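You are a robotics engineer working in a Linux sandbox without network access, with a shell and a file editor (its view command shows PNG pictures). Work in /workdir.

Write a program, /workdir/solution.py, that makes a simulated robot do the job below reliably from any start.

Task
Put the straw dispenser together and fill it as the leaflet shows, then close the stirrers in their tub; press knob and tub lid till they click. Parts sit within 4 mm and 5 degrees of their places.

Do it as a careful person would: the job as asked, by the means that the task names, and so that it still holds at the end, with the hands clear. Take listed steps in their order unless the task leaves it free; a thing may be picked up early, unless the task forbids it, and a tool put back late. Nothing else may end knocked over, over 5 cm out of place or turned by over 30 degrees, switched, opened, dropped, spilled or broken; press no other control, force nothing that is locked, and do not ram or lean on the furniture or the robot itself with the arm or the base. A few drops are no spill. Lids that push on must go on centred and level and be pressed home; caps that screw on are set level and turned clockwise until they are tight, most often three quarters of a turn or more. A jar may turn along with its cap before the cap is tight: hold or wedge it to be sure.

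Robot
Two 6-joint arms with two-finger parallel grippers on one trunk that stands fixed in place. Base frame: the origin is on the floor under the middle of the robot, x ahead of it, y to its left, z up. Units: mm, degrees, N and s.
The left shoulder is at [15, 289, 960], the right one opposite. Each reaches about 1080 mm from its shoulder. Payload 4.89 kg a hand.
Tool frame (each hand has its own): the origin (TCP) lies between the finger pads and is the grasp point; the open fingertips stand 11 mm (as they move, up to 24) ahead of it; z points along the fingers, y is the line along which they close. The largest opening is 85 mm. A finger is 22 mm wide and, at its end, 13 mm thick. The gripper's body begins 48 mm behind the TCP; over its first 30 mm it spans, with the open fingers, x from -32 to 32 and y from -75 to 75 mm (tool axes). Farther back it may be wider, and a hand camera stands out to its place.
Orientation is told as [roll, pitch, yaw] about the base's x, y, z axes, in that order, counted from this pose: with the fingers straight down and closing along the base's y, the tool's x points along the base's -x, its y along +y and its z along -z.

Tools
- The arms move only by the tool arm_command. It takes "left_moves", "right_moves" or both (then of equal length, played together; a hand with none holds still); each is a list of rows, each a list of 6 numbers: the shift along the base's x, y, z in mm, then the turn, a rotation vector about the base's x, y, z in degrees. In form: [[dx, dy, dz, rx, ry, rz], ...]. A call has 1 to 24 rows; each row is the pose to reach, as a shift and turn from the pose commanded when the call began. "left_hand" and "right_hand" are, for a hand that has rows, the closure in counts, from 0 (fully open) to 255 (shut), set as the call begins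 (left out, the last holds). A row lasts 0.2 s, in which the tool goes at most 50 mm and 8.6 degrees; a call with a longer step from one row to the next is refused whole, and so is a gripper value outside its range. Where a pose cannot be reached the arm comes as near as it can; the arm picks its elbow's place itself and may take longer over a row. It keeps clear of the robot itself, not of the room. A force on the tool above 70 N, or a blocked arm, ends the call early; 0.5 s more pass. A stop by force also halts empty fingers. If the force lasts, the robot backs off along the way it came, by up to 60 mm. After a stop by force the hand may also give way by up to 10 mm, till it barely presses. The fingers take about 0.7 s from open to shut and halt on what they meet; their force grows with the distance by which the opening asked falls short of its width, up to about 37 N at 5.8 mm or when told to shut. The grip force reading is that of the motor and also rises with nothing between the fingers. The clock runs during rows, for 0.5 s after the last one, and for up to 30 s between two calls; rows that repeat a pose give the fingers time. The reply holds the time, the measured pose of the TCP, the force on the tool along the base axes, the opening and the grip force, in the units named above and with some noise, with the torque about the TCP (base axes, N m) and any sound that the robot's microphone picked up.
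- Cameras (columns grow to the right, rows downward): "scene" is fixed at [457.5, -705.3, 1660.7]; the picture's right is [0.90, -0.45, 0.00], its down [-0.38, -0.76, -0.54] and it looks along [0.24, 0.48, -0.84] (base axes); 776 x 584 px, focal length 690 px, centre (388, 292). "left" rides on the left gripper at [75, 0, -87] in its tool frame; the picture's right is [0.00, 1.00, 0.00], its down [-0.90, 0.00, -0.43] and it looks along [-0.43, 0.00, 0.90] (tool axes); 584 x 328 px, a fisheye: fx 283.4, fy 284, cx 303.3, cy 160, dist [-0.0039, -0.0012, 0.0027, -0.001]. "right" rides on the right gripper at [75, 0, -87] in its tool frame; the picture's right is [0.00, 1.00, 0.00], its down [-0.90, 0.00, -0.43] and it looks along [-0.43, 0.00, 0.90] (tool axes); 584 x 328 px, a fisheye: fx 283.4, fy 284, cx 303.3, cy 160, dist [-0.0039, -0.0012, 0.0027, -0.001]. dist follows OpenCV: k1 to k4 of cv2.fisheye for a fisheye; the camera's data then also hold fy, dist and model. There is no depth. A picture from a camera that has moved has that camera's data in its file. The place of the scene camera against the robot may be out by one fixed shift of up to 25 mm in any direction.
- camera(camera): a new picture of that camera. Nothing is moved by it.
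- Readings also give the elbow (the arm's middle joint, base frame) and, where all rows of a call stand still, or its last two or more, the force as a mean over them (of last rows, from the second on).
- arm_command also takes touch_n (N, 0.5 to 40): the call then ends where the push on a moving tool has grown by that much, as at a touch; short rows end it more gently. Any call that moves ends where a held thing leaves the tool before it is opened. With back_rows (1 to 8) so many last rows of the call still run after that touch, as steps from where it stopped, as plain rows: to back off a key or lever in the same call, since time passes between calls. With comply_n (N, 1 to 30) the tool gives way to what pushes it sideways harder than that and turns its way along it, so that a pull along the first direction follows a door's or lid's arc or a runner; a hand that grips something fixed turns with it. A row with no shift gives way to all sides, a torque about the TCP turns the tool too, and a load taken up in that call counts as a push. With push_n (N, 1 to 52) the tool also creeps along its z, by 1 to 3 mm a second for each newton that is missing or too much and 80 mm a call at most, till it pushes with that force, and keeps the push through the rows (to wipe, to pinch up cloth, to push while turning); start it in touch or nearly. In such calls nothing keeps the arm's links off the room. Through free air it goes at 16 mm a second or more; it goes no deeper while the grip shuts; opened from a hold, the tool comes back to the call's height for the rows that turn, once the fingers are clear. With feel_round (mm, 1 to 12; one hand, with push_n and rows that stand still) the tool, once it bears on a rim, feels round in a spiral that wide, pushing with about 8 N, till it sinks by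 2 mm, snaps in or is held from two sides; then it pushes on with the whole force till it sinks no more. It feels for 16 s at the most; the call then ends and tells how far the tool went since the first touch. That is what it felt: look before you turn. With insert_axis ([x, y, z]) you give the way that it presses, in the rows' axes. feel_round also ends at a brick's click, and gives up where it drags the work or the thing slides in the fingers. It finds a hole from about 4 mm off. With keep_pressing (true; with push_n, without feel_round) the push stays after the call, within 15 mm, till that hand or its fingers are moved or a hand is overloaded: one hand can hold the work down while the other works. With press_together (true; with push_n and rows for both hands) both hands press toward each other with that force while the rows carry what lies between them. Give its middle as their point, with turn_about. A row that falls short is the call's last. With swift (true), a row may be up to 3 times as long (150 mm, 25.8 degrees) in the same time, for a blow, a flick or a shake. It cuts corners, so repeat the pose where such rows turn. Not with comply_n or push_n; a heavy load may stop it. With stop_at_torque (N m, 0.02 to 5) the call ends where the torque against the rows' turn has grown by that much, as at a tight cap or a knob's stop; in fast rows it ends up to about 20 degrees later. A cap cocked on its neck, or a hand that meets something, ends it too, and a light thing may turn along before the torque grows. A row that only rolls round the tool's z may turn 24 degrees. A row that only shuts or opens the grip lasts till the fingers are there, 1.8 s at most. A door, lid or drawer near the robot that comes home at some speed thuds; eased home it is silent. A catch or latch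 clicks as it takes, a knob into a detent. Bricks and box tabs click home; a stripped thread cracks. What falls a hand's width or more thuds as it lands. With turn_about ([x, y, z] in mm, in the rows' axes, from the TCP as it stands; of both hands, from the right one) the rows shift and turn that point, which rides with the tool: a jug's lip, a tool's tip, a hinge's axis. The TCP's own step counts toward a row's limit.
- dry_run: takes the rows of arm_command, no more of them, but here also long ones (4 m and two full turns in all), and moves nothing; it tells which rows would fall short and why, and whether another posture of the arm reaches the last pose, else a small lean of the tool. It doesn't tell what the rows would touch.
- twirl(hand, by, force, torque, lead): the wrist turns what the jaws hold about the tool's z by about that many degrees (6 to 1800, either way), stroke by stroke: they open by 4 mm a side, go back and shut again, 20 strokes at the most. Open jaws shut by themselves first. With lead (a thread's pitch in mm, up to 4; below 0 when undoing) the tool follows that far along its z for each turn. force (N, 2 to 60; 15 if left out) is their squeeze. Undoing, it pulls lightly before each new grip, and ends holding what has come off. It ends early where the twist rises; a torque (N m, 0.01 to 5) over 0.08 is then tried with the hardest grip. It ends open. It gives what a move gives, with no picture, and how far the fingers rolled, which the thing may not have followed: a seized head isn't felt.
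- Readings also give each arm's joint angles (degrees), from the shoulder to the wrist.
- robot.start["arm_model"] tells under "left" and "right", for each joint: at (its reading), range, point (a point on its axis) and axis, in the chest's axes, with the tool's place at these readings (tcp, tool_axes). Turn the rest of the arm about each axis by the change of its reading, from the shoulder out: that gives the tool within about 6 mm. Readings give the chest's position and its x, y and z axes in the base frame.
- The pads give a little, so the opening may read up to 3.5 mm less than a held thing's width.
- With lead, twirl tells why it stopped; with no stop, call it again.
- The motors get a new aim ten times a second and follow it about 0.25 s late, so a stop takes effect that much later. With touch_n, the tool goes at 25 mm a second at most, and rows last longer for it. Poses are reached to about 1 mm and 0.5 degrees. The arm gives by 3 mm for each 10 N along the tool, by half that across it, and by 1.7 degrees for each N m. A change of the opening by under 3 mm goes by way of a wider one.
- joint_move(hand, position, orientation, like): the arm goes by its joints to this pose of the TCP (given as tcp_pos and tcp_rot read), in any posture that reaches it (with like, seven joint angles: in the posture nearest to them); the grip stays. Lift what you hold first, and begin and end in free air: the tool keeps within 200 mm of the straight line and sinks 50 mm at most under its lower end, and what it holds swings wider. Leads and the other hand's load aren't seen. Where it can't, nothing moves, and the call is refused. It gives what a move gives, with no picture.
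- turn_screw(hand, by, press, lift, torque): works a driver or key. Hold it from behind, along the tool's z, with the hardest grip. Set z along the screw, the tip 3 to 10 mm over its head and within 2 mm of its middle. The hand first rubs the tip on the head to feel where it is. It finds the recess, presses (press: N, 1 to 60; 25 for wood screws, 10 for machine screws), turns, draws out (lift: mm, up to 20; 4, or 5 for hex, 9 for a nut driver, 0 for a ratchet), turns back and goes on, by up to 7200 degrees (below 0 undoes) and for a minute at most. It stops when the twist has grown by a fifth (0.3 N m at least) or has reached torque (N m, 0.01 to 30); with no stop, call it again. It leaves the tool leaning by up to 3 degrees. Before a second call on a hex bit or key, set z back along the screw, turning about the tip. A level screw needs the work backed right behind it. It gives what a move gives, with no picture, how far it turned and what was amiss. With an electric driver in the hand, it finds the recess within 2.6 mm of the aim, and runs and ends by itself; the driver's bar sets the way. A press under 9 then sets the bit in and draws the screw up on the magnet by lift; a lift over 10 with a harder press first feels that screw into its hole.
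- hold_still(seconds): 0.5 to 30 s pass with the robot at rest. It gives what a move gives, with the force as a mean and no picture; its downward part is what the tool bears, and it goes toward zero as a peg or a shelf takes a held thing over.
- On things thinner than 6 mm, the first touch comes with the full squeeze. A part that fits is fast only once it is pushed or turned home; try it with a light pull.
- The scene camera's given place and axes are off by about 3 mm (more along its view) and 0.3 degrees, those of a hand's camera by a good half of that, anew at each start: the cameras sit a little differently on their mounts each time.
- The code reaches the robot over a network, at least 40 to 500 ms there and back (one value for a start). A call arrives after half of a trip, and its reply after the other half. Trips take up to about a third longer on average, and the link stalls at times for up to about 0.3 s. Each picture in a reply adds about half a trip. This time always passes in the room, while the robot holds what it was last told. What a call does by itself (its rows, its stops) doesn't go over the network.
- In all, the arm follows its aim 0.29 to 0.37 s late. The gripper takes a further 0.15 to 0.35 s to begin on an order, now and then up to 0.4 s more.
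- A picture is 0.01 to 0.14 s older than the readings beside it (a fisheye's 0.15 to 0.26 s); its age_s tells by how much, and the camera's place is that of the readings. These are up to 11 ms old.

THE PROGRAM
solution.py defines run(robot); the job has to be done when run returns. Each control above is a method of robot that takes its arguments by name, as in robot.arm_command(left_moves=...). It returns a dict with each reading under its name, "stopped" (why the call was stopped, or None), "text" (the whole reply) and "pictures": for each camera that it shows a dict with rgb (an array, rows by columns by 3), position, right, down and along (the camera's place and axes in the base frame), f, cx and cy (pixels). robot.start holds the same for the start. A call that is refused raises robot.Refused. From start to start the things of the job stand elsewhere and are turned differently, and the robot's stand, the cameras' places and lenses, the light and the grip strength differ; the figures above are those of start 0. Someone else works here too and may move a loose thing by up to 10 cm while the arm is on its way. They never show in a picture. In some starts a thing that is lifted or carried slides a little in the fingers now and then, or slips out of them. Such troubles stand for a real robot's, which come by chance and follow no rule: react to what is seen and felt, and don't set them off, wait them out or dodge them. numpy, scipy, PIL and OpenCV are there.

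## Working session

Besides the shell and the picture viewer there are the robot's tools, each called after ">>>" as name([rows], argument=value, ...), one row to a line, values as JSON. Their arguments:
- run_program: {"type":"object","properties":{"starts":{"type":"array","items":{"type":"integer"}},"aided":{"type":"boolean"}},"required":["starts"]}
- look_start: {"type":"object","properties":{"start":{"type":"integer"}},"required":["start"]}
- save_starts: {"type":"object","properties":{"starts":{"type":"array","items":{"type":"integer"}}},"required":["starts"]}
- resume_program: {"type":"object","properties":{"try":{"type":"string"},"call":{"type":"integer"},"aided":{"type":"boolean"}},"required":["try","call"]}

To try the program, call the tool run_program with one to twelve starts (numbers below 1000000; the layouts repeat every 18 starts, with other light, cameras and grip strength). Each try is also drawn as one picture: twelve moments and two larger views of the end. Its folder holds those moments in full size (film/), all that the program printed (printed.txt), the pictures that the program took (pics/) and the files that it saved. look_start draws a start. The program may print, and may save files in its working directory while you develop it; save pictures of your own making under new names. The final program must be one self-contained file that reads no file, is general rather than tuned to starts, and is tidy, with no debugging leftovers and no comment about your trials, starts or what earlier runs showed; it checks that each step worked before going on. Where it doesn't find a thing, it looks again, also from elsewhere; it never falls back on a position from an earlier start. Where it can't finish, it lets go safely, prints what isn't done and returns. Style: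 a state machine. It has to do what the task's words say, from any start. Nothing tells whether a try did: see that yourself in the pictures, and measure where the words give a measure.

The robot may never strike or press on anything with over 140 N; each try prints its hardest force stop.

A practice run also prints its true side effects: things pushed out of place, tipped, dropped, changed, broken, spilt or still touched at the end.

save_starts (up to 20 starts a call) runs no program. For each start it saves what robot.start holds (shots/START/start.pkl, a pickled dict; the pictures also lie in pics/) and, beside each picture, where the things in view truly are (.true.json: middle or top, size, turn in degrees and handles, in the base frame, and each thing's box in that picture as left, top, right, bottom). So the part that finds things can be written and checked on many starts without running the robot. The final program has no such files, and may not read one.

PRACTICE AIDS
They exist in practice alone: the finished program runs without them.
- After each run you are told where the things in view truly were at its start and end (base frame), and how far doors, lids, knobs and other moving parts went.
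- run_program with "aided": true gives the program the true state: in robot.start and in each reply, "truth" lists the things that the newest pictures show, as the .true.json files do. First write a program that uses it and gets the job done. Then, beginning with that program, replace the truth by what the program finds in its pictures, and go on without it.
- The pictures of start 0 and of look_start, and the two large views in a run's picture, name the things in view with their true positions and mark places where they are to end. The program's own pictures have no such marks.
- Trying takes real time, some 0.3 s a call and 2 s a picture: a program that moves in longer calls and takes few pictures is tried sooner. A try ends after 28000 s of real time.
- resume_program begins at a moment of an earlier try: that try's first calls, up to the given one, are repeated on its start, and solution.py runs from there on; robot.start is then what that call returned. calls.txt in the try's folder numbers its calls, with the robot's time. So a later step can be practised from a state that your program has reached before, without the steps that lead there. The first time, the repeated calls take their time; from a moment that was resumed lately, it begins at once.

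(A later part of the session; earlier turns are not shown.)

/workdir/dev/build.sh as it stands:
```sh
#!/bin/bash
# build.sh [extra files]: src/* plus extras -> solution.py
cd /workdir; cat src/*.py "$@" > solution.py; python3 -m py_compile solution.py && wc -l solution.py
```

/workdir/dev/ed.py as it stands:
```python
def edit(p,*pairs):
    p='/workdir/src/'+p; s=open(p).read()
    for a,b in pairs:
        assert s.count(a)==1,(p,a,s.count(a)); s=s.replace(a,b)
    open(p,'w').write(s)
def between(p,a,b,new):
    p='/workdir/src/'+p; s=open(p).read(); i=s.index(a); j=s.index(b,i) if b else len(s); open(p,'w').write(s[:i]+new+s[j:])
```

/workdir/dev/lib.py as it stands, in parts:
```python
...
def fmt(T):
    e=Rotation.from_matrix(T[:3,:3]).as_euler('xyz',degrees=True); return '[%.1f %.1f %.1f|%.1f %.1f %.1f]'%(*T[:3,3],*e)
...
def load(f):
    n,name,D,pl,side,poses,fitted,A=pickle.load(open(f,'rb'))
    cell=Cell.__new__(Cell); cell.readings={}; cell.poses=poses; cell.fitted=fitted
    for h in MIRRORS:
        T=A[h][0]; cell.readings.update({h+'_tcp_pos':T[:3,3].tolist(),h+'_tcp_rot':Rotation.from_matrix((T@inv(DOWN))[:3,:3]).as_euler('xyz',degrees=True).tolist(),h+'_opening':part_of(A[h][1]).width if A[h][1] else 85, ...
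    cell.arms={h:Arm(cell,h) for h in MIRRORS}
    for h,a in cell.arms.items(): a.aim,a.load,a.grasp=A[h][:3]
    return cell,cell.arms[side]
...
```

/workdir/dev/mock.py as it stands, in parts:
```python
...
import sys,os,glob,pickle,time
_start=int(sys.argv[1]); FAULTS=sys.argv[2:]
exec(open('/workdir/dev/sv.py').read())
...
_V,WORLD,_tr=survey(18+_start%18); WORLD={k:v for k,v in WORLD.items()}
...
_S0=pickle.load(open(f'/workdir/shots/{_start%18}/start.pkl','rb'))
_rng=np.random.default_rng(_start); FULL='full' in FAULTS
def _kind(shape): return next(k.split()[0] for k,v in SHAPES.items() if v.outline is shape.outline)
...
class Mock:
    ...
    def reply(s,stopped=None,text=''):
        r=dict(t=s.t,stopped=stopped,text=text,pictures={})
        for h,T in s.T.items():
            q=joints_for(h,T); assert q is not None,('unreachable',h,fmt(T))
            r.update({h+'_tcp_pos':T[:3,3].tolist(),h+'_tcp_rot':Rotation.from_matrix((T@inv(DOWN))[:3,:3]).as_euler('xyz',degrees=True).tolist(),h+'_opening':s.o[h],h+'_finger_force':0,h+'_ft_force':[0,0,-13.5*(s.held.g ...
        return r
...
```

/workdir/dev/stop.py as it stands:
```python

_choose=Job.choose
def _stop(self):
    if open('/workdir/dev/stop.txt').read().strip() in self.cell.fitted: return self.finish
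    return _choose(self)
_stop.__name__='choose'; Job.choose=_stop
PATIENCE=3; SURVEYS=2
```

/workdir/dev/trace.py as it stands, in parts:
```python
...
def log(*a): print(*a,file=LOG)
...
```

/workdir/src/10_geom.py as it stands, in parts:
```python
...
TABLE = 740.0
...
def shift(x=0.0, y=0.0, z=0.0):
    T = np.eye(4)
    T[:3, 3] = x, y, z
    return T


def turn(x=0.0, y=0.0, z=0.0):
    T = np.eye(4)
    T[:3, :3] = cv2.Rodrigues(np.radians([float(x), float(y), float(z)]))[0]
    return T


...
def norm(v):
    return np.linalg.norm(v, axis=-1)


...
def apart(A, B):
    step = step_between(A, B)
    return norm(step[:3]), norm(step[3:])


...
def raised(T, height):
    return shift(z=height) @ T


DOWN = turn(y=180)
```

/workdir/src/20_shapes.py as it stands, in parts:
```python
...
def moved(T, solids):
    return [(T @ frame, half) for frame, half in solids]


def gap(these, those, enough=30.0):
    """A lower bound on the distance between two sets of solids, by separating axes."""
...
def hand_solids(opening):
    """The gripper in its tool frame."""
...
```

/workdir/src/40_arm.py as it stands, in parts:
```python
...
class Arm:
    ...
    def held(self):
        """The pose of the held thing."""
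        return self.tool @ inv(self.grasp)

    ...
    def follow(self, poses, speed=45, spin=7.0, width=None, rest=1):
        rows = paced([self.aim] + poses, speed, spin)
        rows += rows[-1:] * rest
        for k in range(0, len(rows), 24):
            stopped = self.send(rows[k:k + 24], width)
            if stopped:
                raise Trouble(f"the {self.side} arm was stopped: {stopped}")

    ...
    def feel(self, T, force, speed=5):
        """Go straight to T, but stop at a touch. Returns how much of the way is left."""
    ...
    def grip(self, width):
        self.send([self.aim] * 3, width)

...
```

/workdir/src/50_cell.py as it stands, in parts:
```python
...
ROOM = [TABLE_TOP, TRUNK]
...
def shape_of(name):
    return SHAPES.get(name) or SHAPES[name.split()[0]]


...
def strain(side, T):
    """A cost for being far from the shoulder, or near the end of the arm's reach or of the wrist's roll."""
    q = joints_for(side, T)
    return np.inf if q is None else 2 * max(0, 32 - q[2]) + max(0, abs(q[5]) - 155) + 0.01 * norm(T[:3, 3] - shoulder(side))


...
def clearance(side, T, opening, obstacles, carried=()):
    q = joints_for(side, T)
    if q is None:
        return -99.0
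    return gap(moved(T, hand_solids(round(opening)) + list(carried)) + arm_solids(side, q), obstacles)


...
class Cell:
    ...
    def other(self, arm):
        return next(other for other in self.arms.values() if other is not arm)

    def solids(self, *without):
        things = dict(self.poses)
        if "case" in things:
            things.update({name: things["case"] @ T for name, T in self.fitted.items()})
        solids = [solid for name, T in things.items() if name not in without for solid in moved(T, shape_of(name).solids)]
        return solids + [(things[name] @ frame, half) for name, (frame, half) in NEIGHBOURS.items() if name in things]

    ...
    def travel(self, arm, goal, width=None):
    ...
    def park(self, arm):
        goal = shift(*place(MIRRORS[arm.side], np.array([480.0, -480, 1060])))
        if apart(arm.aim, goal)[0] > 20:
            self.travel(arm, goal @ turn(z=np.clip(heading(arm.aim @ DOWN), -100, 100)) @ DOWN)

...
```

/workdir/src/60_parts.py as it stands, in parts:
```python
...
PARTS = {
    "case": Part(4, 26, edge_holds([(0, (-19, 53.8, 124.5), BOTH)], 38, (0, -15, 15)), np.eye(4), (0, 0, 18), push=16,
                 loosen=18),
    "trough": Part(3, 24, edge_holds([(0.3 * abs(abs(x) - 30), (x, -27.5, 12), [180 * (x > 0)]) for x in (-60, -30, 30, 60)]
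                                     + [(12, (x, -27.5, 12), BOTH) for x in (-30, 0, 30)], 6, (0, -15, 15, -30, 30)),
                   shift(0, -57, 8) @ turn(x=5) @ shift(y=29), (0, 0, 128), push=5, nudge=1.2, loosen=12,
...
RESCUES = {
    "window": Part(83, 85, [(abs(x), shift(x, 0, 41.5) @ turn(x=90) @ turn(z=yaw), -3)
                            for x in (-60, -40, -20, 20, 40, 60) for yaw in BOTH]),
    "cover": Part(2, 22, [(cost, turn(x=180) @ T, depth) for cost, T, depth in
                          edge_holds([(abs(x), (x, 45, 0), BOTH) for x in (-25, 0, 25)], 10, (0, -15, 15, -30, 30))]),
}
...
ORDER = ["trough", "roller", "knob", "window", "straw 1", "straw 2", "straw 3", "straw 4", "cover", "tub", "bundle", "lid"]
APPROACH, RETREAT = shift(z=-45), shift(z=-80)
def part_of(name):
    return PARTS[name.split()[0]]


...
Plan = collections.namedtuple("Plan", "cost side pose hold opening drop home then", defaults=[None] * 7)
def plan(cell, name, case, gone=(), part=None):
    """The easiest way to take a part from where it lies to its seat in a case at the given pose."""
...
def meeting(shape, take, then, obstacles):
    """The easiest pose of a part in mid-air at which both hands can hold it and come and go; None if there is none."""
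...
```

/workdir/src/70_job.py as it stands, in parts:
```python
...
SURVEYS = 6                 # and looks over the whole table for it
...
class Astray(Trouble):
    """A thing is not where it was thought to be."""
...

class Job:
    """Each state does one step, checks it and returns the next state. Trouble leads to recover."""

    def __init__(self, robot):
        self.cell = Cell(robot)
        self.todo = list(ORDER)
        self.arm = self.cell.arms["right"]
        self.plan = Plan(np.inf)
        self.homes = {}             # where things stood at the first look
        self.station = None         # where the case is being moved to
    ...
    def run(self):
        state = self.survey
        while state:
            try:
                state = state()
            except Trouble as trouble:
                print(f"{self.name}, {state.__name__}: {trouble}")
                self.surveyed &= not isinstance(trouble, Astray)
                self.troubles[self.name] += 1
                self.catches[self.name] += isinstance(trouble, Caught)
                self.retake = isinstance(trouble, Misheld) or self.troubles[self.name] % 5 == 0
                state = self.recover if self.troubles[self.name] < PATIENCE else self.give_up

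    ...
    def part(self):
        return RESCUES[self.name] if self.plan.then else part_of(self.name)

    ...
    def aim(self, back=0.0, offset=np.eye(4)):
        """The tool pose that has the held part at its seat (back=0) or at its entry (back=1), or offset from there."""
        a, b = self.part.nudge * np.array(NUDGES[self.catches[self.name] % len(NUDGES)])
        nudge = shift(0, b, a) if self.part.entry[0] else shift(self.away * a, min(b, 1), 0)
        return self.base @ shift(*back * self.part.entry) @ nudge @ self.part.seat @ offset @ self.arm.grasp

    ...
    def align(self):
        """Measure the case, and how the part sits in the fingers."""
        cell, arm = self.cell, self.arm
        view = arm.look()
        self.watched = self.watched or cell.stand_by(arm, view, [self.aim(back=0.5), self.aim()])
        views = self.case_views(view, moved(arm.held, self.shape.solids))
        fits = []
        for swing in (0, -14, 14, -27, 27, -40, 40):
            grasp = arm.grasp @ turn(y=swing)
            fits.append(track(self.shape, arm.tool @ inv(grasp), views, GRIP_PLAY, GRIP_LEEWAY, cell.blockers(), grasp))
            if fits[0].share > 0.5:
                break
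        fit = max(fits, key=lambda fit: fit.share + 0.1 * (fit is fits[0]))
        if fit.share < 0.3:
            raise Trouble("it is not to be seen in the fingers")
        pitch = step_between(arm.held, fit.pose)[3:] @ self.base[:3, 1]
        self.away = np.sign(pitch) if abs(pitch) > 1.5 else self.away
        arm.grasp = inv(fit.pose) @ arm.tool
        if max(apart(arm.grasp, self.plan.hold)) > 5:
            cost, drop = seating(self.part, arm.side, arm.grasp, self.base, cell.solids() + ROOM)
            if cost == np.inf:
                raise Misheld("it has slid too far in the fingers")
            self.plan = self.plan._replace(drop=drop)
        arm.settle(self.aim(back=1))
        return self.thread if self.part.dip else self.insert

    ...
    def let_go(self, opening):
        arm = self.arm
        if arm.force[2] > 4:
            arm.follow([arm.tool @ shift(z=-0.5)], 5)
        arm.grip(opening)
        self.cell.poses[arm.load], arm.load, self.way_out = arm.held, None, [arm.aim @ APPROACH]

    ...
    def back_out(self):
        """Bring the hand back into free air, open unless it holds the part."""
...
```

View /workdir/runs/035_start52/film.png

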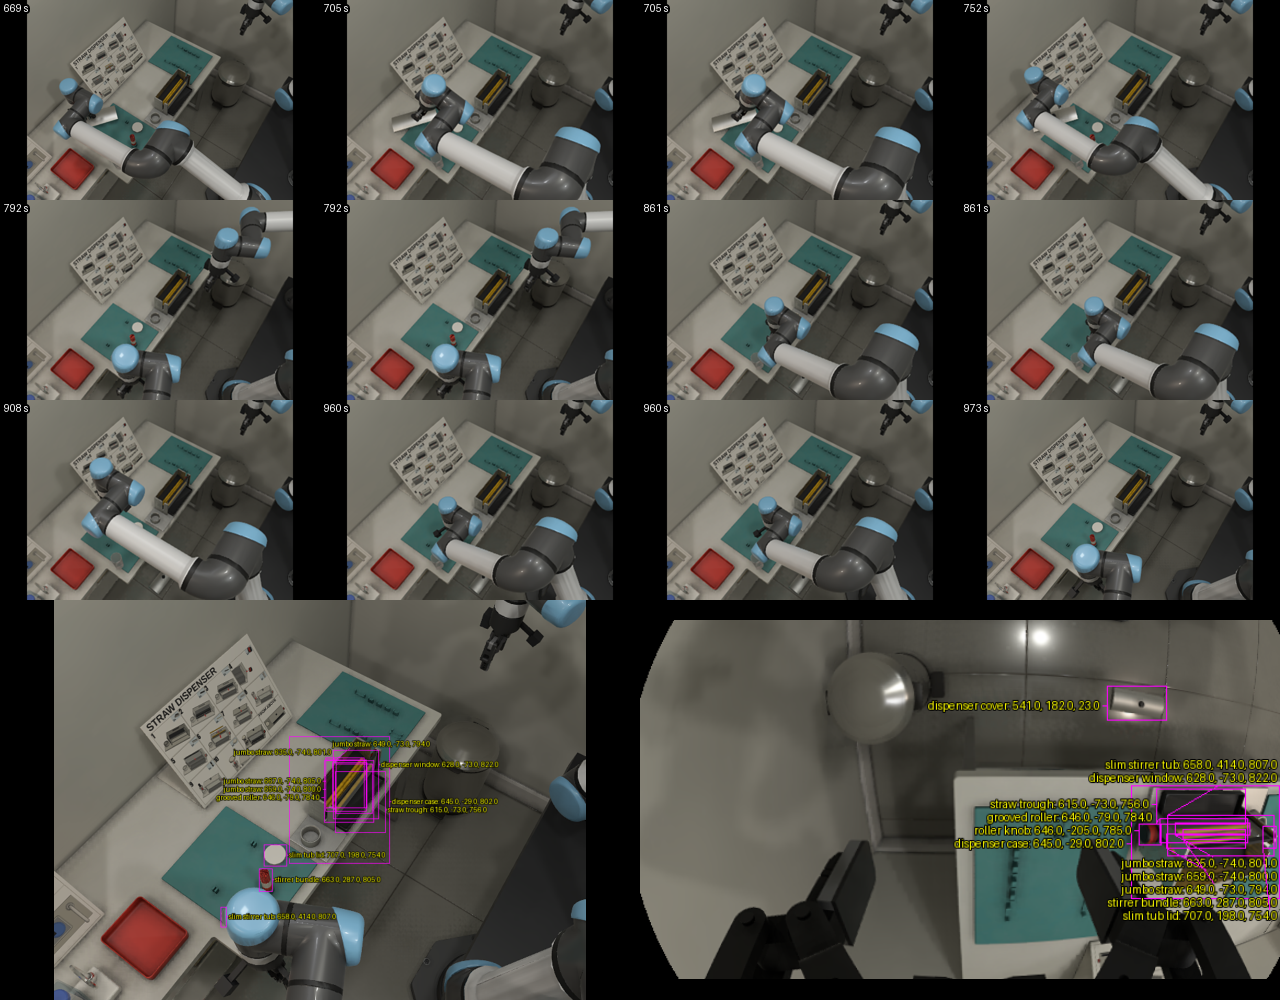

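```bash
cd /workdir; sed -n '/== pick/,$p' runs/035_start52/trace.txt | grep -v "pic \|^  [0-9]* t[0-9]* [rl][0-9]* \[.*g0.[0-9]$" | cut -c1-220 | head -60
```

```text
== pick cover n340 t754 cpu41
    refine@pick cover x1 d[-0.1 -0.4 0.5|0.0 -0.1 -0.1] share 0.90 merit 92
    refine@pick cover x3 d[-0.0 -0.6 0.7|-0.2 -0.0 -0.0] share 0.91 merit 291
  345 t764 l12T [-362.6 288.4 61.5|-2.4 1.1 52.3] F[-0.2 -0.2 -0.4] M[ 2 -1 -1] o50.5 g0.0
  346 t767 l3 [-362.7 288.4 61.6|-2.5 1.1 52.3] F[ 0.1  0.8 -0. ] M[2 1 1] o23.9 g33.8
  347 t769 l7 [-361.2 285.9 40.8|-1.1 -2.4 -37.7] F[-1.   0.6 -1.9] M[ 1  4 -4] o23.9 g33.8
  348 t775 l24 [-253.4 -135.5 215.1|-85.0 0.3 -0.2] F[-0.1  0.2 -2.3] M[9 1 4] o23.9 g33.7
  349 t777 l6 [-252.9 -134.7 110.2|-84.9 0.2 -0.2] F[ 0.3 -0.1 -1.7] M[ 2 -3 -3] o23.9 g33.4
  350 t780 l11T [-252.8 -134.6 69.4|-85.0 0.2 -0.1] F[ 0.3  0.1 -2.8] M[7 4 3] o23.9 g34.0
  351 t782 l3 [-252.9 -134.5 69.6|-85.0 0.3 -0.2] F[-0.3 -0.6  0. ] M[0 1 0] o60.0 g0.1 heard: thud
== recover cover n352 t784 cpu42
== survey cover n352 t784 cpu42
    find board 2 [757.9 284.8 740.0|-0.0 0.0 0.4]0.89 [775.7 -344.8 740.0|0.0 0.0 -0.1]0.84
    find case [645.6 -73.5 740.0|0.0 0.0 -89.7]0.79 [888.0 -68.5 740.0|0.0 -0.0 -87.9]0.22
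    find leaflet [965.8 -14.7 740.0|-0.0 -0.0 -1.0]0.89 [1115.5 9.6 740.0|-0.0 -0.0 -2.7]0.72
    find cover [643.5 271.9 741.4|2.2 -2.2 91.2]0.54 [522.2 181.8 808.1|-74.8 1.7 -89.4]0.36
    find cover [643.5 272.0 741.3|2.4 -2.3 91.2]0.55 [858.2 -341.3 784.6|-179.9 0.1 90.2]0.38
    find tub [657.5 412.8 747.7|0.6 -0.6 -0.0]0.94 [628.0 472.5 745.8|-0.8 0.3 -0.0]0.33
    find bundle [729.1 466.6 747.1|-0.2 -0.0 0.0]0.23 [832.9 468.0 748.5|-0.1 -0.0 0.0]0.24
    find bundle [911.7 493.0 758.2|-179.7 88.0 -92.2]0.58 [760.3 490.9 754.0|-179.0 87.8 -90.1]0.54
    find lid [706.2 196.8 747.3|0.5 -0.5 -0.0]0.97 [816.9 448.6 741.9|8.6 -12.9 -1.0]0.49
== arrange cover n380 t828 cpu169
== choose cover n380 t828 cpu170
    plan left 30 [-0.0 -0.0 55.6|0.0 -0.0 90.0] 0  
== locate cover n380 t828 cpu171
    refine_either_way@locate cover x2 d[-1.9 -0.6 -1.0|-0.2 1.5 -0.8] share 0.48 merit 30
    find cover
    plan left 36 [-0.0 -0.0 55.6|0.0 -0.0 90.0] 0  
== pick cover n384 t863 cpu172
    refine@pick cover x1 d[0.6 -0.3 0.4|-0.3 -1.0 -0.2] share 0.59 merit 36
    refine@pick cover x3 d[0.6 -0.1 -0.5|-0.6 -0.9 -0.1] share 0.49 merit 47
  389 t872 l12T [-343.7 5.3 75.6|-0.1 2.7 89.8] F[-0.8  0.2  1.4] M[ 0 -1  2] o50.2 g0.1 stopped in row 8 (left hand): the force on the tool changed by as much as was asked; the c
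!! TROUBLE the fingers met something on the way down
== recover cover n389 t872 cpu173
== survey cover n391 t876 cpu173
    find board 2 [757.6 285.0 740.0|-0.0 0.0 0.4]0.91 [775.4 -344.8 740.0|0.0 0.0 -0.0]0.88
    find case [645.7 -73.0 740.0|0.0 0.0 -89.8]0.80 [894.4 -76.5 740.0|-0.0 -0.0 -87.6]0.21
    find leaflet [964.9 -15.5 740.0|-0.0 -0.0 -1.0]0.89 [1101.5 -45.2 740.0|0.0 -0.0 0.2]0.63
    find cover [643.6 272.1 738.3|5.0 -2.0 90.6]0.48 [871.7 295.7 733.2|-2.6 -0.1 90.5]0.32
    find cover [581.7 -368.7 782.3|138.1 0.5 -89.7]0.51 [643.6 272.1 738.3|5.0 -2.0 90.6]0.48
    find tub [657.3 413.1 747.2|0.3 -0.2 0.0]0.94 [588.9 435.0 746.0|-0.2 -0.0 0.0]0.39
    find bundle [909.5 488.1 761.2|179.0 88.8 -92.4]0.49 [850.2 508.3 748.1|-0.1 -0.0 0.0]0.23
    find bundle [909.5 488.1 761.2|179.0 88.8 -92.4]0.49 [761.5 490.6 751.1|-179.2 88.1 -89.9]0.50
    find lid [706.1 197.1 747.7|0.7 -0.0 -0.0]0.99 [839.5 447.0 742.0|5.9 -13.8 -0.8]0.46
== arrange cover n419 t919 cpu292
== choose cover n419 t919 cpu293
    plan left 86 [3.4 -2.0 55.1|0.0 15.0 -30.0] 0  
== locate cover n419 t919 cpu294
    refine_either_way@locate cover x2 d[-1.0 0.0 0.7|-0.2 0.8 -0.3] share 0.47 merit 25
    find cover
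    plan left 64 [-0.0 0.0 55.6|-0.0 0.0 -30.0] 0  
== pick cover n423 t954 cpu296
    refine@pick cover x1 d[0.8 2.9 -1.0|2.2 -0.4 -1.0] share 0.35 merit -6
    refine@pick cover x3 d[1.5 -0.0 -0.5|-0.9 -0.9 -0.1] share 0.39 merit -6
  428 t966 l12T [-341.1 7.2 74.9|-5.2 -2.4 -29.6] F[0.4 0.6 1.5] M[ 3  3 -4] o50.1 g0.1 stopped in row 8 (left hand): the force on the tool changed by as much as was asked; the c
!! TROUBLE the fingers met something on the way down
== recover cover n428 t966 cpu296
== survey cover n430 t969 cpu296
== give_up cover n430 t969 cpu296
```

```bash
cd /workdir; cat > dev/flip.py <<'E'

_carry=Job.carry; _flipped=[]
def _flip(self):
    if _flipped or self.name!='cover': return _carry(self)
    _flipped.append(1); g,cell=self.arm,self.cell; t=cell.other(g); cell.park(t); R=RESCUES['cover']; sh=shape_of('cover'); obs=cell.solids()+ROOM
    spots=[shift(850,-60,TABLE+48)@turn(z=a)@turn(x=180) for a in (90,-90)]
    for (_,hold),S in itertools.product(R.holds,spots):
        if strain(t.side,S@hold)<30 and gap(moved(hold,hand_solids(22)),moved(g.grasp,hand_solids(50)))>12:
            T=meeting(sh,Plan(0,t.side,None,hold),Plan(0,g.side,None,g.grasp),obs)
            if T is not None: break
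    cell.travel(g,T@g.grasp); cell.travel(t,T@hold@RETREAT,22); t.feel(T@hold,4); t.grip(0); log('rim',t.opening)
    g.load,t.load,t.grasp=None,'cover',hold; g.grip(50); g.follow([g.aim@RETREAT],10); cell.park(g); self.arm=t
    cell.travel(t,raised(S@hold,40)); t.feel(raised(S@hold,-6),3); self.let_go(60); t.follow([t.aim@RETREAT],10); self.way_out=[]
    raise Astray('laid on its back for the test')
_flip.__name__='carry'; Job.carry=_flip
PATIENCE=7; SURVEYS=4
E
dev/build.sh dev/trace.py dev/stop.py dev/flip.py; cat > dev/q.py <<'E'
exec(open('/workdir/dev/lib.py').read())
cell,g=load('runs/034_start52/state_336.pkl'); g=cell.arms['left']; t=cell.other(g); g.grasp=PARTS['cover'].holds[0][1]; cell.poses.pop('cover'); cell.snags=[]
R=RESCUES['cover']; sh=shape_of('cover'); obs=cell.solids()+ROOM
spots=[shift(850,-60,TABLE+48)@turn(z=a)@turn(x=180) for a in (90,-90)]
for (_,hold),S in itertools.product(R.holds,spots):
    if strain(t.side,S@hold)<30 and gap(moved(hold,hand_solids(22)),moved(g.grasp,hand_solids(50)))>12:
        T=meeting(sh,Plan(0,t.side,None,hold),Plan(0,g.side,None,g.grasp),obs)
        if T is not None: print(fmt(T),fmt(S@hold@DOWN),clearance(t.side,S@hold,60,obs),gap(moved(S,sh.solids),cell.solids())); break
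E
python3 dev/q.py
```

```text
1928 solution.py
[652.2 -19.3 1032.2|-108.9 -72.5 50.4] [805.0 -60.0 802.3|-0.0 -0.0 90.0] 28.282529368630968 28.232497205849768
```

>>> resume_program(try="025_start52", call=308, aided=true)

```text
start 52: the program ran to its end; ended at 976 s after 114 calls; force stops 0; side effects: none; picture: runs/036_start52/film.png
truly, at the start (base frame, mm): dispenser case middle [768.0, -48.0, 802.0], turned -178.0 degrees; jumbo straw middle [784.0, -345.0, 767.0], turned -180.0 degrees; jumbo straw middle [753.0, -345.0, 767.0], turned -180.0 degrees; jumbo straw middle [722.0, -345.0, 767.0], turned -180.0 degrees; jumbo straw middle [691.0, -345.0, 767.0], turned -180.0 degrees; straw trough middle [967.0, -301.0, 755.0], turned -15.0 degrees; grooved roller middle [826.0, -345.0, 766.0], turned 0.0 degrees; dispenser window middle [774.0, 287.0, 790.0], turned -90.0 degrees; dispenser cover middle [935.0, 335.0, 770.0], turned 48.0 degrees; slim stirrer tub middle [658.0, 414.0, 807.0], turned -80.0 degrees; stirrer bundle middle [664.0, 286.0, 805.0], turned -90.0 degrees; roller knob middle [644.0, -345.0, 765.0], turned 0.0 degrees; slim tub lid middle [707.0, 198.0, 754.0], turned 130.0 degrees; straw parts board middle [775.0, -345.0, 753.0], turned -90.0 degrees; tub parts board middle [759.0, 287.0, 755.0], turned -90.0 degrees
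truly, at the end (base frame, mm): dispenser case middle [645.0, -29.0, 802.0], turned -90.0 degrees; jumbo straw middle [635.0, -74.0, 801.0], turned -180.0 degrees; jumbo straw middle [649.0, -73.0, 794.0], turned 0.0 degrees; straw trough middle [615.0, -73.0, 756.0], turned -90.0 degrees; grooved roller middle [646.0, -79.0, 784.0], turned -180.0 degrees; dispenser window middle [628.0, -73.0, 822.0], turned -90.0 degrees; dispenser cover middle [660.0, -73.0, 877.0], turned 90.0 degrees; slim stirrer tub middle [658.0, 414.0, 807.0], turned -80.0 degrees; stirrer bundle middle [664.0, 286.0, 805.0], turned -90.0 degrees; roller knob middle [646.0, -205.0, 785.0], turned 0.0 degrees; slim tub lid middle [707.0, 198.0, 754.0], turned 130.0 degrees
cover, carry: laid on its back for the test
The dispenser is put together and filled, and the stirrer tub is closed.
```

```bash
cd /workdir; sed -n '/^rim/,$p' runs/036_start52/trace.txt | grep -v "^  [0-9]* t[0-9]* [rl][0-9]* \[.*g0.[0-9]$" | awk '!/pic/ || NR%8==0' | cut -c1-200 | head -60
```

```text
rim 2.4
  357 t807 r24 [-12.3 205.7 98.5|-179.8 -0.1 179.8] F[-0.4 -0.7 -1.7] M[-6 -1  2] o3.2 g29.6
  358 t808 r3 [-12.9 206.1 88.4|-179.8 -0.1 179.8] F[-0.9 -0.1 -1.8] M[-5  0  0] o3.2 g29.8
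  359 t811 r12T [-12.4 204.6 50.1|-179.9 -0.1 179.8] F[-0.2 -0.3 -0.7] M[-2  0  3] o2.4 g29.3 stopped in row 11 (right hand): the force on the tool changed by as much as was asked; the
== recover cover n361 t816 cpu40
== survey cover n361 t816 cpu40
  365 pic right 
  382 pic left 
    find board 2 [757.9 285.3 740.0|-0.0 0.0 0.5]0.87 [775.4 -344.7 740.0|0.0 0.0 -0.0]0.87
    find case [645.9 -72.8 740.0|0.0 0.0 -89.7]0.79 [861.2 -136.2 740.0|-0.0 -0.0 -88.2]0.28
    find leaflet [965.3 -15.2 740.0|-0.0 -0.0 -1.0]0.91 [1110.8 -56.8 740.0|-0.0 -0.0 -2.5]0.59
    find cover [849.1 -59.9 784.5|-178.5 -0.4 90.3]0.83 [643.3 269.8 742.1|2.6 -2.1 90.9]0.54
    find tub [657.2 412.5 747.6|0.4 -0.5 -0.0]0.94 [627.1 473.0 746.1|-0.4 0.7 -0.0]0.34
    find bundle [662.7 284.5 747.1|0.1 -0.0 -0.0]0.94 [744.4 466.5 747.2|-0.1 -0.1 0.0]0.27
    find lid [706.5 197.4 748.0|1.1 -0.7 -0.0]0.97 [793.4 448.3 741.3|8.0 -6.5 -0.4]0.47
== arrange cover n389 t860 cpu77
== choose cover n389 t860 cpu78
    plan right 8 [-0.0 -45.0 -14.3|180.0 0.0 0.0] None  THEN [652.2 -19.3 1032.2|-108.9 -72.5 50.4][-0.0 -0.0 55.6|0.0 -0.0 90.0]
== locate cover n389 t860 cpu81
  393 pic right 
    refine_either_way@locate cover x2 d[0.0 0.0 -0.4|-0.4 -0.3 0.1] share 0.95 merit 291
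    find cover [857.4 -56.8 745.8|-1.3 0.6 88.4]0.50
    plan right 8 [-0.0 -45.0 -14.3|180.0 0.0 0.0] None  THEN [652.2 -19.3 1032.2|-108.9 -72.5 50.4][-0.0 -0.0 55.6|0.0 -0.0 90.0]
  397 t908 r12T [-12.6 158.9 60.2|1.1 0.4 179.8] F[ 0.1 -0.3  0.1] M[0 2 0] o21.9 g0.1
  398 t910 r3 [-12.5 159.0 60.4|1.3 0.0 179.8] F[ 0.2 -0.   1.1] M[6 3 2] o2.7 g29.0
  399 t913 r7 [-11.0 203.6 79.5|-179.0 0.1 179.8] F[ 0.7  0.6 -2. ] M[-8  1 -3] o2.7 g28.9
== hand_over cover n399 t913 cpu87
  400 t918 r24 [-53.4 6.8 303.3|-110.1 -72.4 141.1] F[ 0.2  0.1 -2. ] M[-3 -4 -2] o2.7 g28.6
  401 t920 r3 [-53.5 6.9 291.4|-109.2 -72.8 140.2] F[-0.4  0.5 -1.6] M[-1 -9  2] o2.7 g28.7
  403 t930 l19T [-100.8 -22.6 287.2|-95.9 16.6 120.4] F[ 0.4 -0.9  0.6] M[ 0 -4 -3] o49.7 g0.0
  404 t932 l3 [-100.8 -22.6 287.0|-95.8 16.6 120.4] F[ 0.1 -0.6  0.6] M[-6 26 -6] o24.2 g33.9
  408 t947 l24 [-0.4 13.3 137.8|-0.1 0.1 -0.2] F[-0.3 -0.1 -2.9] M[-4 -4 -2] o24.2 g33.6
  409 t948 l2 [-0.3 13.4 137.8|-0.1 0.1 -0.2] F[ 0.1  0.2 -1.5] M[ 2 -1 -2] o24.2 g33.2
== align cover n409 t948 cpu88
    refine@case_views case x2 d[-1.2 0.6 -0.0|0.0 0.0 -0.0] share 0.73 merit 121
  413 t956 l3 [-0.4 13.2 137.7|0.1 -0.3 -0.1] F[-0.3  0.7 -1. ] M[0 6 0] o24.2 g34.0
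  414 t958 l3 [0.3 13.4 138.1|-0.2 0.1 -0.1] F[ 0.2 -0.4 -2. ] M[-1  1  0] o24.2 g34.3
    slid [1.7 0.2 -0.5|0.1 -0.6 0.5] watched True obs [97.1 -86.8 246.1|-0.1 -45.8 135.1]
== insert cover n414 t958 cpu91
  415 t960 l8T [1.2 12.9 114.8|-0.1 -0.1 -0.1] F[-0.9 -0.1  0.7] M[ 6 -9  0] o24.2 g34.3 stopped in row 8 (left hand): the force on the tool changed by as much as was asked; the c
== release cover n415 t960 cpu91
  416 t961 l2 [1.7 12.6 115.0|-0.1 0.0 -0.2] F[-2.7 -1.  -1.7] M[ 5 -1 -4] o24.2 g33.6
== check cover n418 t965 cpu91
    refine@case_views case x2 d[-0.1 0.1 0.0|0.0 0.0 -0.0] share 0.76 merit 108
    tracked [2.9 -0.6 0.6|1.3 -0.1 -0.2] 0.82
== tick_off cover n420 t965 cpu94
== finish tub n420 t965 cpu94
```

```bash
cd /workdir; cp -r src /tmp/src_036; cat > /tmp/e.py <<'E'
exec(open('/workdir/dev/ed.py').read())
edit('70_job.py',('''        cell, arm = self.cell, self.arm
        self.back_out()
        if self.latched:
            return self.insert if arm.load else self.tick_off
''','''        cell, arm = self.cell, self.arm
        over_seat = arm.load in ORDER and self.part.entry[2] > 0 and norm((arm.aim - self.aim())[:2, 3]) < 25
        self.back_out()
        if self.latched:
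            return self.insert if arm.load else self.tick_off
        if over_seat and not arm.load:
            cell.poses[self.name], self.surveyed = self.base @ self.part.rest, True
            arm.follow([raised(arm.aim, 45)], 10, rest=2)
            return self.choose if self.part.clicks else self.check
'''),('''            except Trouble as trouble:
                print(f"{self.name}, {state.__name__}: {trouble}")
''','''            except FAULTS as trouble:
                print(f"{self.name}, {state.__name__}: {trouble}")
'''),('''            except Trouble as trouble:
                print(f"{step.__name__}: {trouble}")
''','''            except FAULTS as trouble:
                print(f"{step.__name__}: {trouble}")
'''),('''class Job:
''','''FAULTS = (Trouble, ArithmeticError, LookupError, TypeError, ValueError, cv2.error)      # a fit can break down, too


class Job:
'''))
E
python3 /tmp/e.py; sed -i 's/FAULTS=sys.argv/_FAULTS=sys.argv/; s/in FAULTS/in _FAULTS/g' dev/mock.py; grep -n "FAULTS" dev/mock.py | cut -c1-160; sed -n 30,200p dev/mock.py | cut -c1-260
```

```text
3:_start=int(sys.argv[1]); _FAULTS=sys.argv[2:]
10:_rng=np.random.default_rng(_start); FULL='full' in _FAULTS
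70:                    if 'catch:'+n in _FAULTS and depth<15 and norm(off)<30: FAULTS.remove('catch:'+n); return s.reply('touch')
73:                        return s.reply('touch','heard: snap' if p.clicks and 'mute:'+n not in _FAULTS else '')
79:                f=[f for f in _FAULTS if f.startswith('slip:'+n)]
81:                    FAULTS.remove(f[0]); WORLD[n]=shift(8,5,0)@s.lift[h]; del s.held[h]; s.T[h]=T; s.o[h]=0
82:                    while f[0].endswith(':over') and (lean(WORLD[n])<45 or gap(moved(WORLD[n],shape_of(n).solids),[b for m in WORLD if m!=n and 'board' not i
84:            if touch_n and touch_n>30 and h not in s.held and T[2,3]-24<WORLD['lid'][2,3]+12: s.T[h]=T; return s.reply('touch','' if 'deaf' in _FAULTS and no
86:        for f in [f for f in _FAULTS if f.startswith('move:')]:
88:            if s.t>float(when): FAULTS.remove(f); WORLD[n]=shift(-30,12)@WORLD[n]; print('   mock: moved',n)
    c=np.array([region[0]+region[1],region[2]+region[3]])/2
    return [Fit(T,90,100) for T in sorted(_same(shape),key=lambda T:norm(T[:2,3]-c)) if (fallen or not shape.toppled(T)) and region[0]<T[0,3]<region[1] and region[2]<T[1,3]<region[3] and (not blockers or gap(moved(T,shape.solids),blockers)>-6)]
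class Mock:
    class Refused(Exception): pass
    def __init__(s):
        s.T={}; s.o={'left':85,'right':85}; s.held={}; s.t=0; s.lift={}; s.least={}
        for h in MIRRORS: s.T[h]=shift(*_S0[h+'_tcp_pos'])@DOWN
        s.start=s.reply()
    def reply(s,stopped=None,text=''):
        r=dict(t=s.t,stopped=stopped,text=text,pictures={})
        for h,T in s.T.items():
            q=joints_for(h,T); assert q is not None,('unreachable',h,fmt(T))
            r.update({h+'_tcp_pos':T[:3,3].tolist(),h+'_tcp_rot':Rotation.from_matrix((T@inv(DOWN))[:3,:3]).as_euler('xyz',degrees=True).tolist(),h+'_opening':s.o[h],h+'_finger_force':0,h+'_ft_force':[0,0,-13.5*(s.held.get(h,[0])[0]=='case')],h+'_wrist_torque'
        return r
    def camera(s,camera):
        G=s.T[camera]@CAM; r=s.reply(); r['pictures'][camera]=dict(_pic,position=G[:3,3],right=G[:3,0],down=G[:3,1],along=G[:3,2]); return r
    def hold_still(s,seconds): s.t+=seconds; return s.reply()
    def arm_command(s,touch_n=None,**k):
        h='left' if 'left_moves' in k else 'right'; rows=np.array(k[h+'_moves']); assert 1<=len(rows)<=24
        T0=s.T[h]; prev=T0; s.t+=0.2*len(rows)+0.7; text=''
        if h+'_hand' in k:
            w=(255-k[h+'_hand'])/3
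            if h in s.held:
                n=s.held[h][0]
                if w>s.o[h]:
                    del s.held[h]; C=WORLD['case']
                    if any(m==n for m,_ in s.held.values()): pass
                    elif n!='case' and apart(WORLD[n],C@part_of(n).seat)[0]<35: WORLD[n]=C@part_of(n).rest
                    elif n!='case': print('   mock: let go of',n,'at',fmt(WORLD[n]))
            elif w<s.o[h]:
                W=lambda n:(RESCUES[n] if n in RESCUES and lean(WORLD[n])>45 and not s.held else part_of(n)).width
                near=[n for n in WORLD if n.split()[0] in PARTS and w<W(n) and gap(moved(WORLD[n],shape_of(n).solids),[box((-3,-W(n)/2,-5),(3,W(n)/2,fingertip(W(n))),T0)])<0]
                if near: n=min(near,key=lambda n:n=='case'); s.o[h]=W(n); s.held[h]=n,inv(T0)@WORLD[n]; s.lift[h]=WORLD[n].copy()
            if h not in s.held: s.o[h]=w
        for i,row in enumerate(rows):
            T=stepped(T0,row); d=apart(prev,T); assert d[0]<=50.01 and d[1]<=8.61,d; prev=T
            if h in s.held:
                n,G=s.held[h]; U=T@G
                if touch_n and n!='case':
                    C=WORLD['case']; p=part_of(n); e=unit(p.entry); off=(inv(C)@U)[:3,3]-p.seat[:3,3]; depth=off@e
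                    if 'catch:'+n in _FAULTS and depth<15 and norm(off)<30: FAULTS.remove('catch:'+n); return s.reply('touch')
                    if depth<0 and norm(off)<30:
                        s.T[h]=shift(*-depth*(C[:3,:3]@e))@T; WORLD[n]=s.T[h]@G
                        return s.reply('touch','heard: snap' if p.clicks and 'mute:'+n not in _FAULTS else '')
                if touch_n and n=='case' and U[2,3]<TABLE: s.T[h]=raised(T,TABLE-U[2,3]); WORLD[n]=s.T[h]@G; return s.reply('touch')
                if n=='case':
                    for m in WORLD:
                        if m.split()[0] in PARTS and m!='case' and apart(WORLD[m],WORLD[n]@part_of(m).rest)[0]<1: WORLD[m]=U@part_of(m).rest
                WORLD[n]=U
                f=[f for f in _FAULTS if f.startswith('slip:'+n)]
                if f and U[2,3]>s.lift[h][2,3]+50:
                    FAULTS.remove(f[0]); WORLD[n]=shift(8,5,0)@s.lift[h]; del s.held[h]; s.T[h]=T; s.o[h]=0
                    while f[0].endswith(':over') and (lean(WORLD[n])<45 or gap(moved(WORLD[n],shape_of(n).solids),[b for m in WORLD if m!=n and 'board' not in m for b in moved(WORLD[m],shape_of(m).solids)])<3): WORLD[n]=shift(*_rng.normal(size=2)*25)@shift(*s.
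                    return s.reply('the held thing left the tool')
            if touch_n and touch_n>30 and h not in s.held and T[2,3]-24<WORLD['lid'][2,3]+12: s.T[h]=T; return s.reply('touch','' if 'deaf' in _FAULTS and not FAULTS.remove('deaf') else 'heard: snap')
            s.T[h]=T
        for f in [f for f in _FAULTS if f.startswith('move:')]:
            _,n,when=f.split(':')
            if s.t>float(when): FAULTS.remove(f); WORLD[n]=shift(-30,12)@WORLD[n]; print('   mock: moved',n)
        return s.reply()
exec(open('/workdir/dev/trace.py').read())
_t=time.time(); run(Mock()); print('start',_start,'cpu',round(time.time()-_t),[l for l in open('trace.txt') if l.startswith('==')][-1].strip(),'unwatched',sum('watched False' in l for l in open('trace.txt')))
```

```bash
cd /workdir; sed -i 's/ FAULTS.remove/ _FAULTS.remove/g' dev/mock.py; python3 - <<'E'
exec(open('/workdir/dev/ed.py').read())
edit('70_job.py',('''        over_seat = arm.load in ORDER and self.part.entry[2] > 0 and norm((arm.aim - self.aim())[:2, 3]) < 25
''','''        over_seat = arm.load in ORDER and arm.load != "knob" and not self.plan.then and norm((arm.aim - self.aim())[:2, 3]) < 25
'''),('''            arm.follow([raised(arm.aim, 45)], 10, rest=2)
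''',''))
s=open('dev/mock.py').read()
s=s.replace("""                f=[f for f in _FAULTS if f.startswith('slip:'+n)]""","""                if 'late:'+n in _FAULTS and apart(U,WORLD['case']@shift(*part_of(n).entry)@part_of(n).seat)[0]<8: _FAULTS.remove('late:'+n); WORLD[n]=WORLD['case']@part_of(n).rest; del s.held[h]; s.T[h]=T; s.o[h]=0; return s.reply('the held thing left the tool')
                f=[f for f in _FAULTS if f.startswith('slip:'+n)]""")
open('dev/mock.py','w').write(s)
E
export OMP_NUM_THREADS=1; (timeout 500 python3 dev/mock.py 3 late:trough late:cover "late:straw 2" late:lid late:bundle > /tmp/m1.txt 2>&1 &) ; timeout 500 python3 dev/mock.py 7 late:roller late:window late:tub slip:knob 2>&1 | tail; sleep 5; cat /tmp/m1.txt; cat dev/mockall.sh
```

```text
roller, carry: the right arm was stopped: the held thing left the tool
knob, carry: the right arm was stopped: the held thing left the tool
window, carry: the right arm was stopped: the held thing left the tool
tub, carry: the left arm was stopped: the held thing left the tool
The dispenser is put together and filled, and the stirrer tub is closed.
start 7 cpu 45 == finish end n299 t521 cpu46 unwatched 0
#!/bin/bash
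cd /workdir; export OMP_NUM_THREADS=1 OPENBLAS_NUM_THREADS=1
seq 0 17 | xargs -P 2 -I{} sh -c "python3 dev/mock.py {} $* 2>&1 | uniq -c | tail -6 | cut -c1-150"
```

```bash
cd /workdir; sleep 20; cat /tmp/m1.txt; dev/mockall.sh 2>&1 | grep -v "put together" 
```

```text
trough, carry: the right arm was stopped: the held thing left the tool
straw 2, carry: the right arm was stopped: the held thing left the tool
cover, carry: the left arm was stopped: the held thing left the tool
bundle, carry: the left arm was stopped: the held thing left the tool
lid, carry: the left arm was stopped: the held thing left the tool
The dispenser is put together and filled, and the stirrer tub is closed.
start 3 cpu 54 == finish end n287 t514 cpu54 unwatched 0
      1 start 1 cpu 58 == finish end n315 t563 cpu59 unwatched 0
      1 start 0 cpu 75 == finish end n313 t558 cpu76 unwatched 0
      1 start 2 cpu 57 == finish end n314 t559 cpu57 unwatched 0
      1 start 3 cpu 59 == finish end n315 t567 cpu59 unwatched 0
      1 start 4 cpu 43 == finish end n299 t541 cpu43 unwatched 0
      1 start 5 cpu 47 == finish end n293 t529 cpu47 unwatched 0
      1 start 6 cpu 44 == finish end n294 t524 cpu44 unwatched 0
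      1 start 7 cpu 46 == finish end n295 t531 cpu46 unwatched 0
      1 start 8 cpu 59 == finish end n319 t572 cpu59 unwatched 0
      1 start 9 cpu 39 == finish end n294 t519 cpu40 unwatched 0
      1 start 10 cpu 36 == finish end n294 t523 cpu37 unwatched 0
      1 start 11 cpu 41 == finish end n300 t529 cpu41 unwatched 0
      1 start 12 cpu 39 == finish end n293 t517 cpu39 unwatched 0
      1 start 13 cpu 50 == finish end n294 t515 cpu51 unwatched 0
      1 start 15 cpu 45 == finish end n296 t536 cpu46 unwatched 0
      1 start 14 cpu 68 == finish end n315 t558 cpu67 unwatched 0
      1 start 16 cpu 64 == finish end n315 t558 cpu64 unwatched 0
      1 start 17 cpu 66 == finish end n315 t560 cpu66 unwatched 0
```

```bash
cd /workdir; dev/build.sh dev/trace.py; cat dev/sum.sh
```

```text
1912 solution.py
#!/bin/bash
# sum.sh runs/NNN_*: troubles and timing
for d in "$@"; do echo "--- $d $(grep '^==' $d/trace.txt | tail -1)"; grep -E "^==|TROUBLE|MOVED|Error" $d/trace.txt | awk '/^==/{s=$2" "$3" "$4" "$5;next}{print "   "s": "substr($0,1,150)}'; done
```

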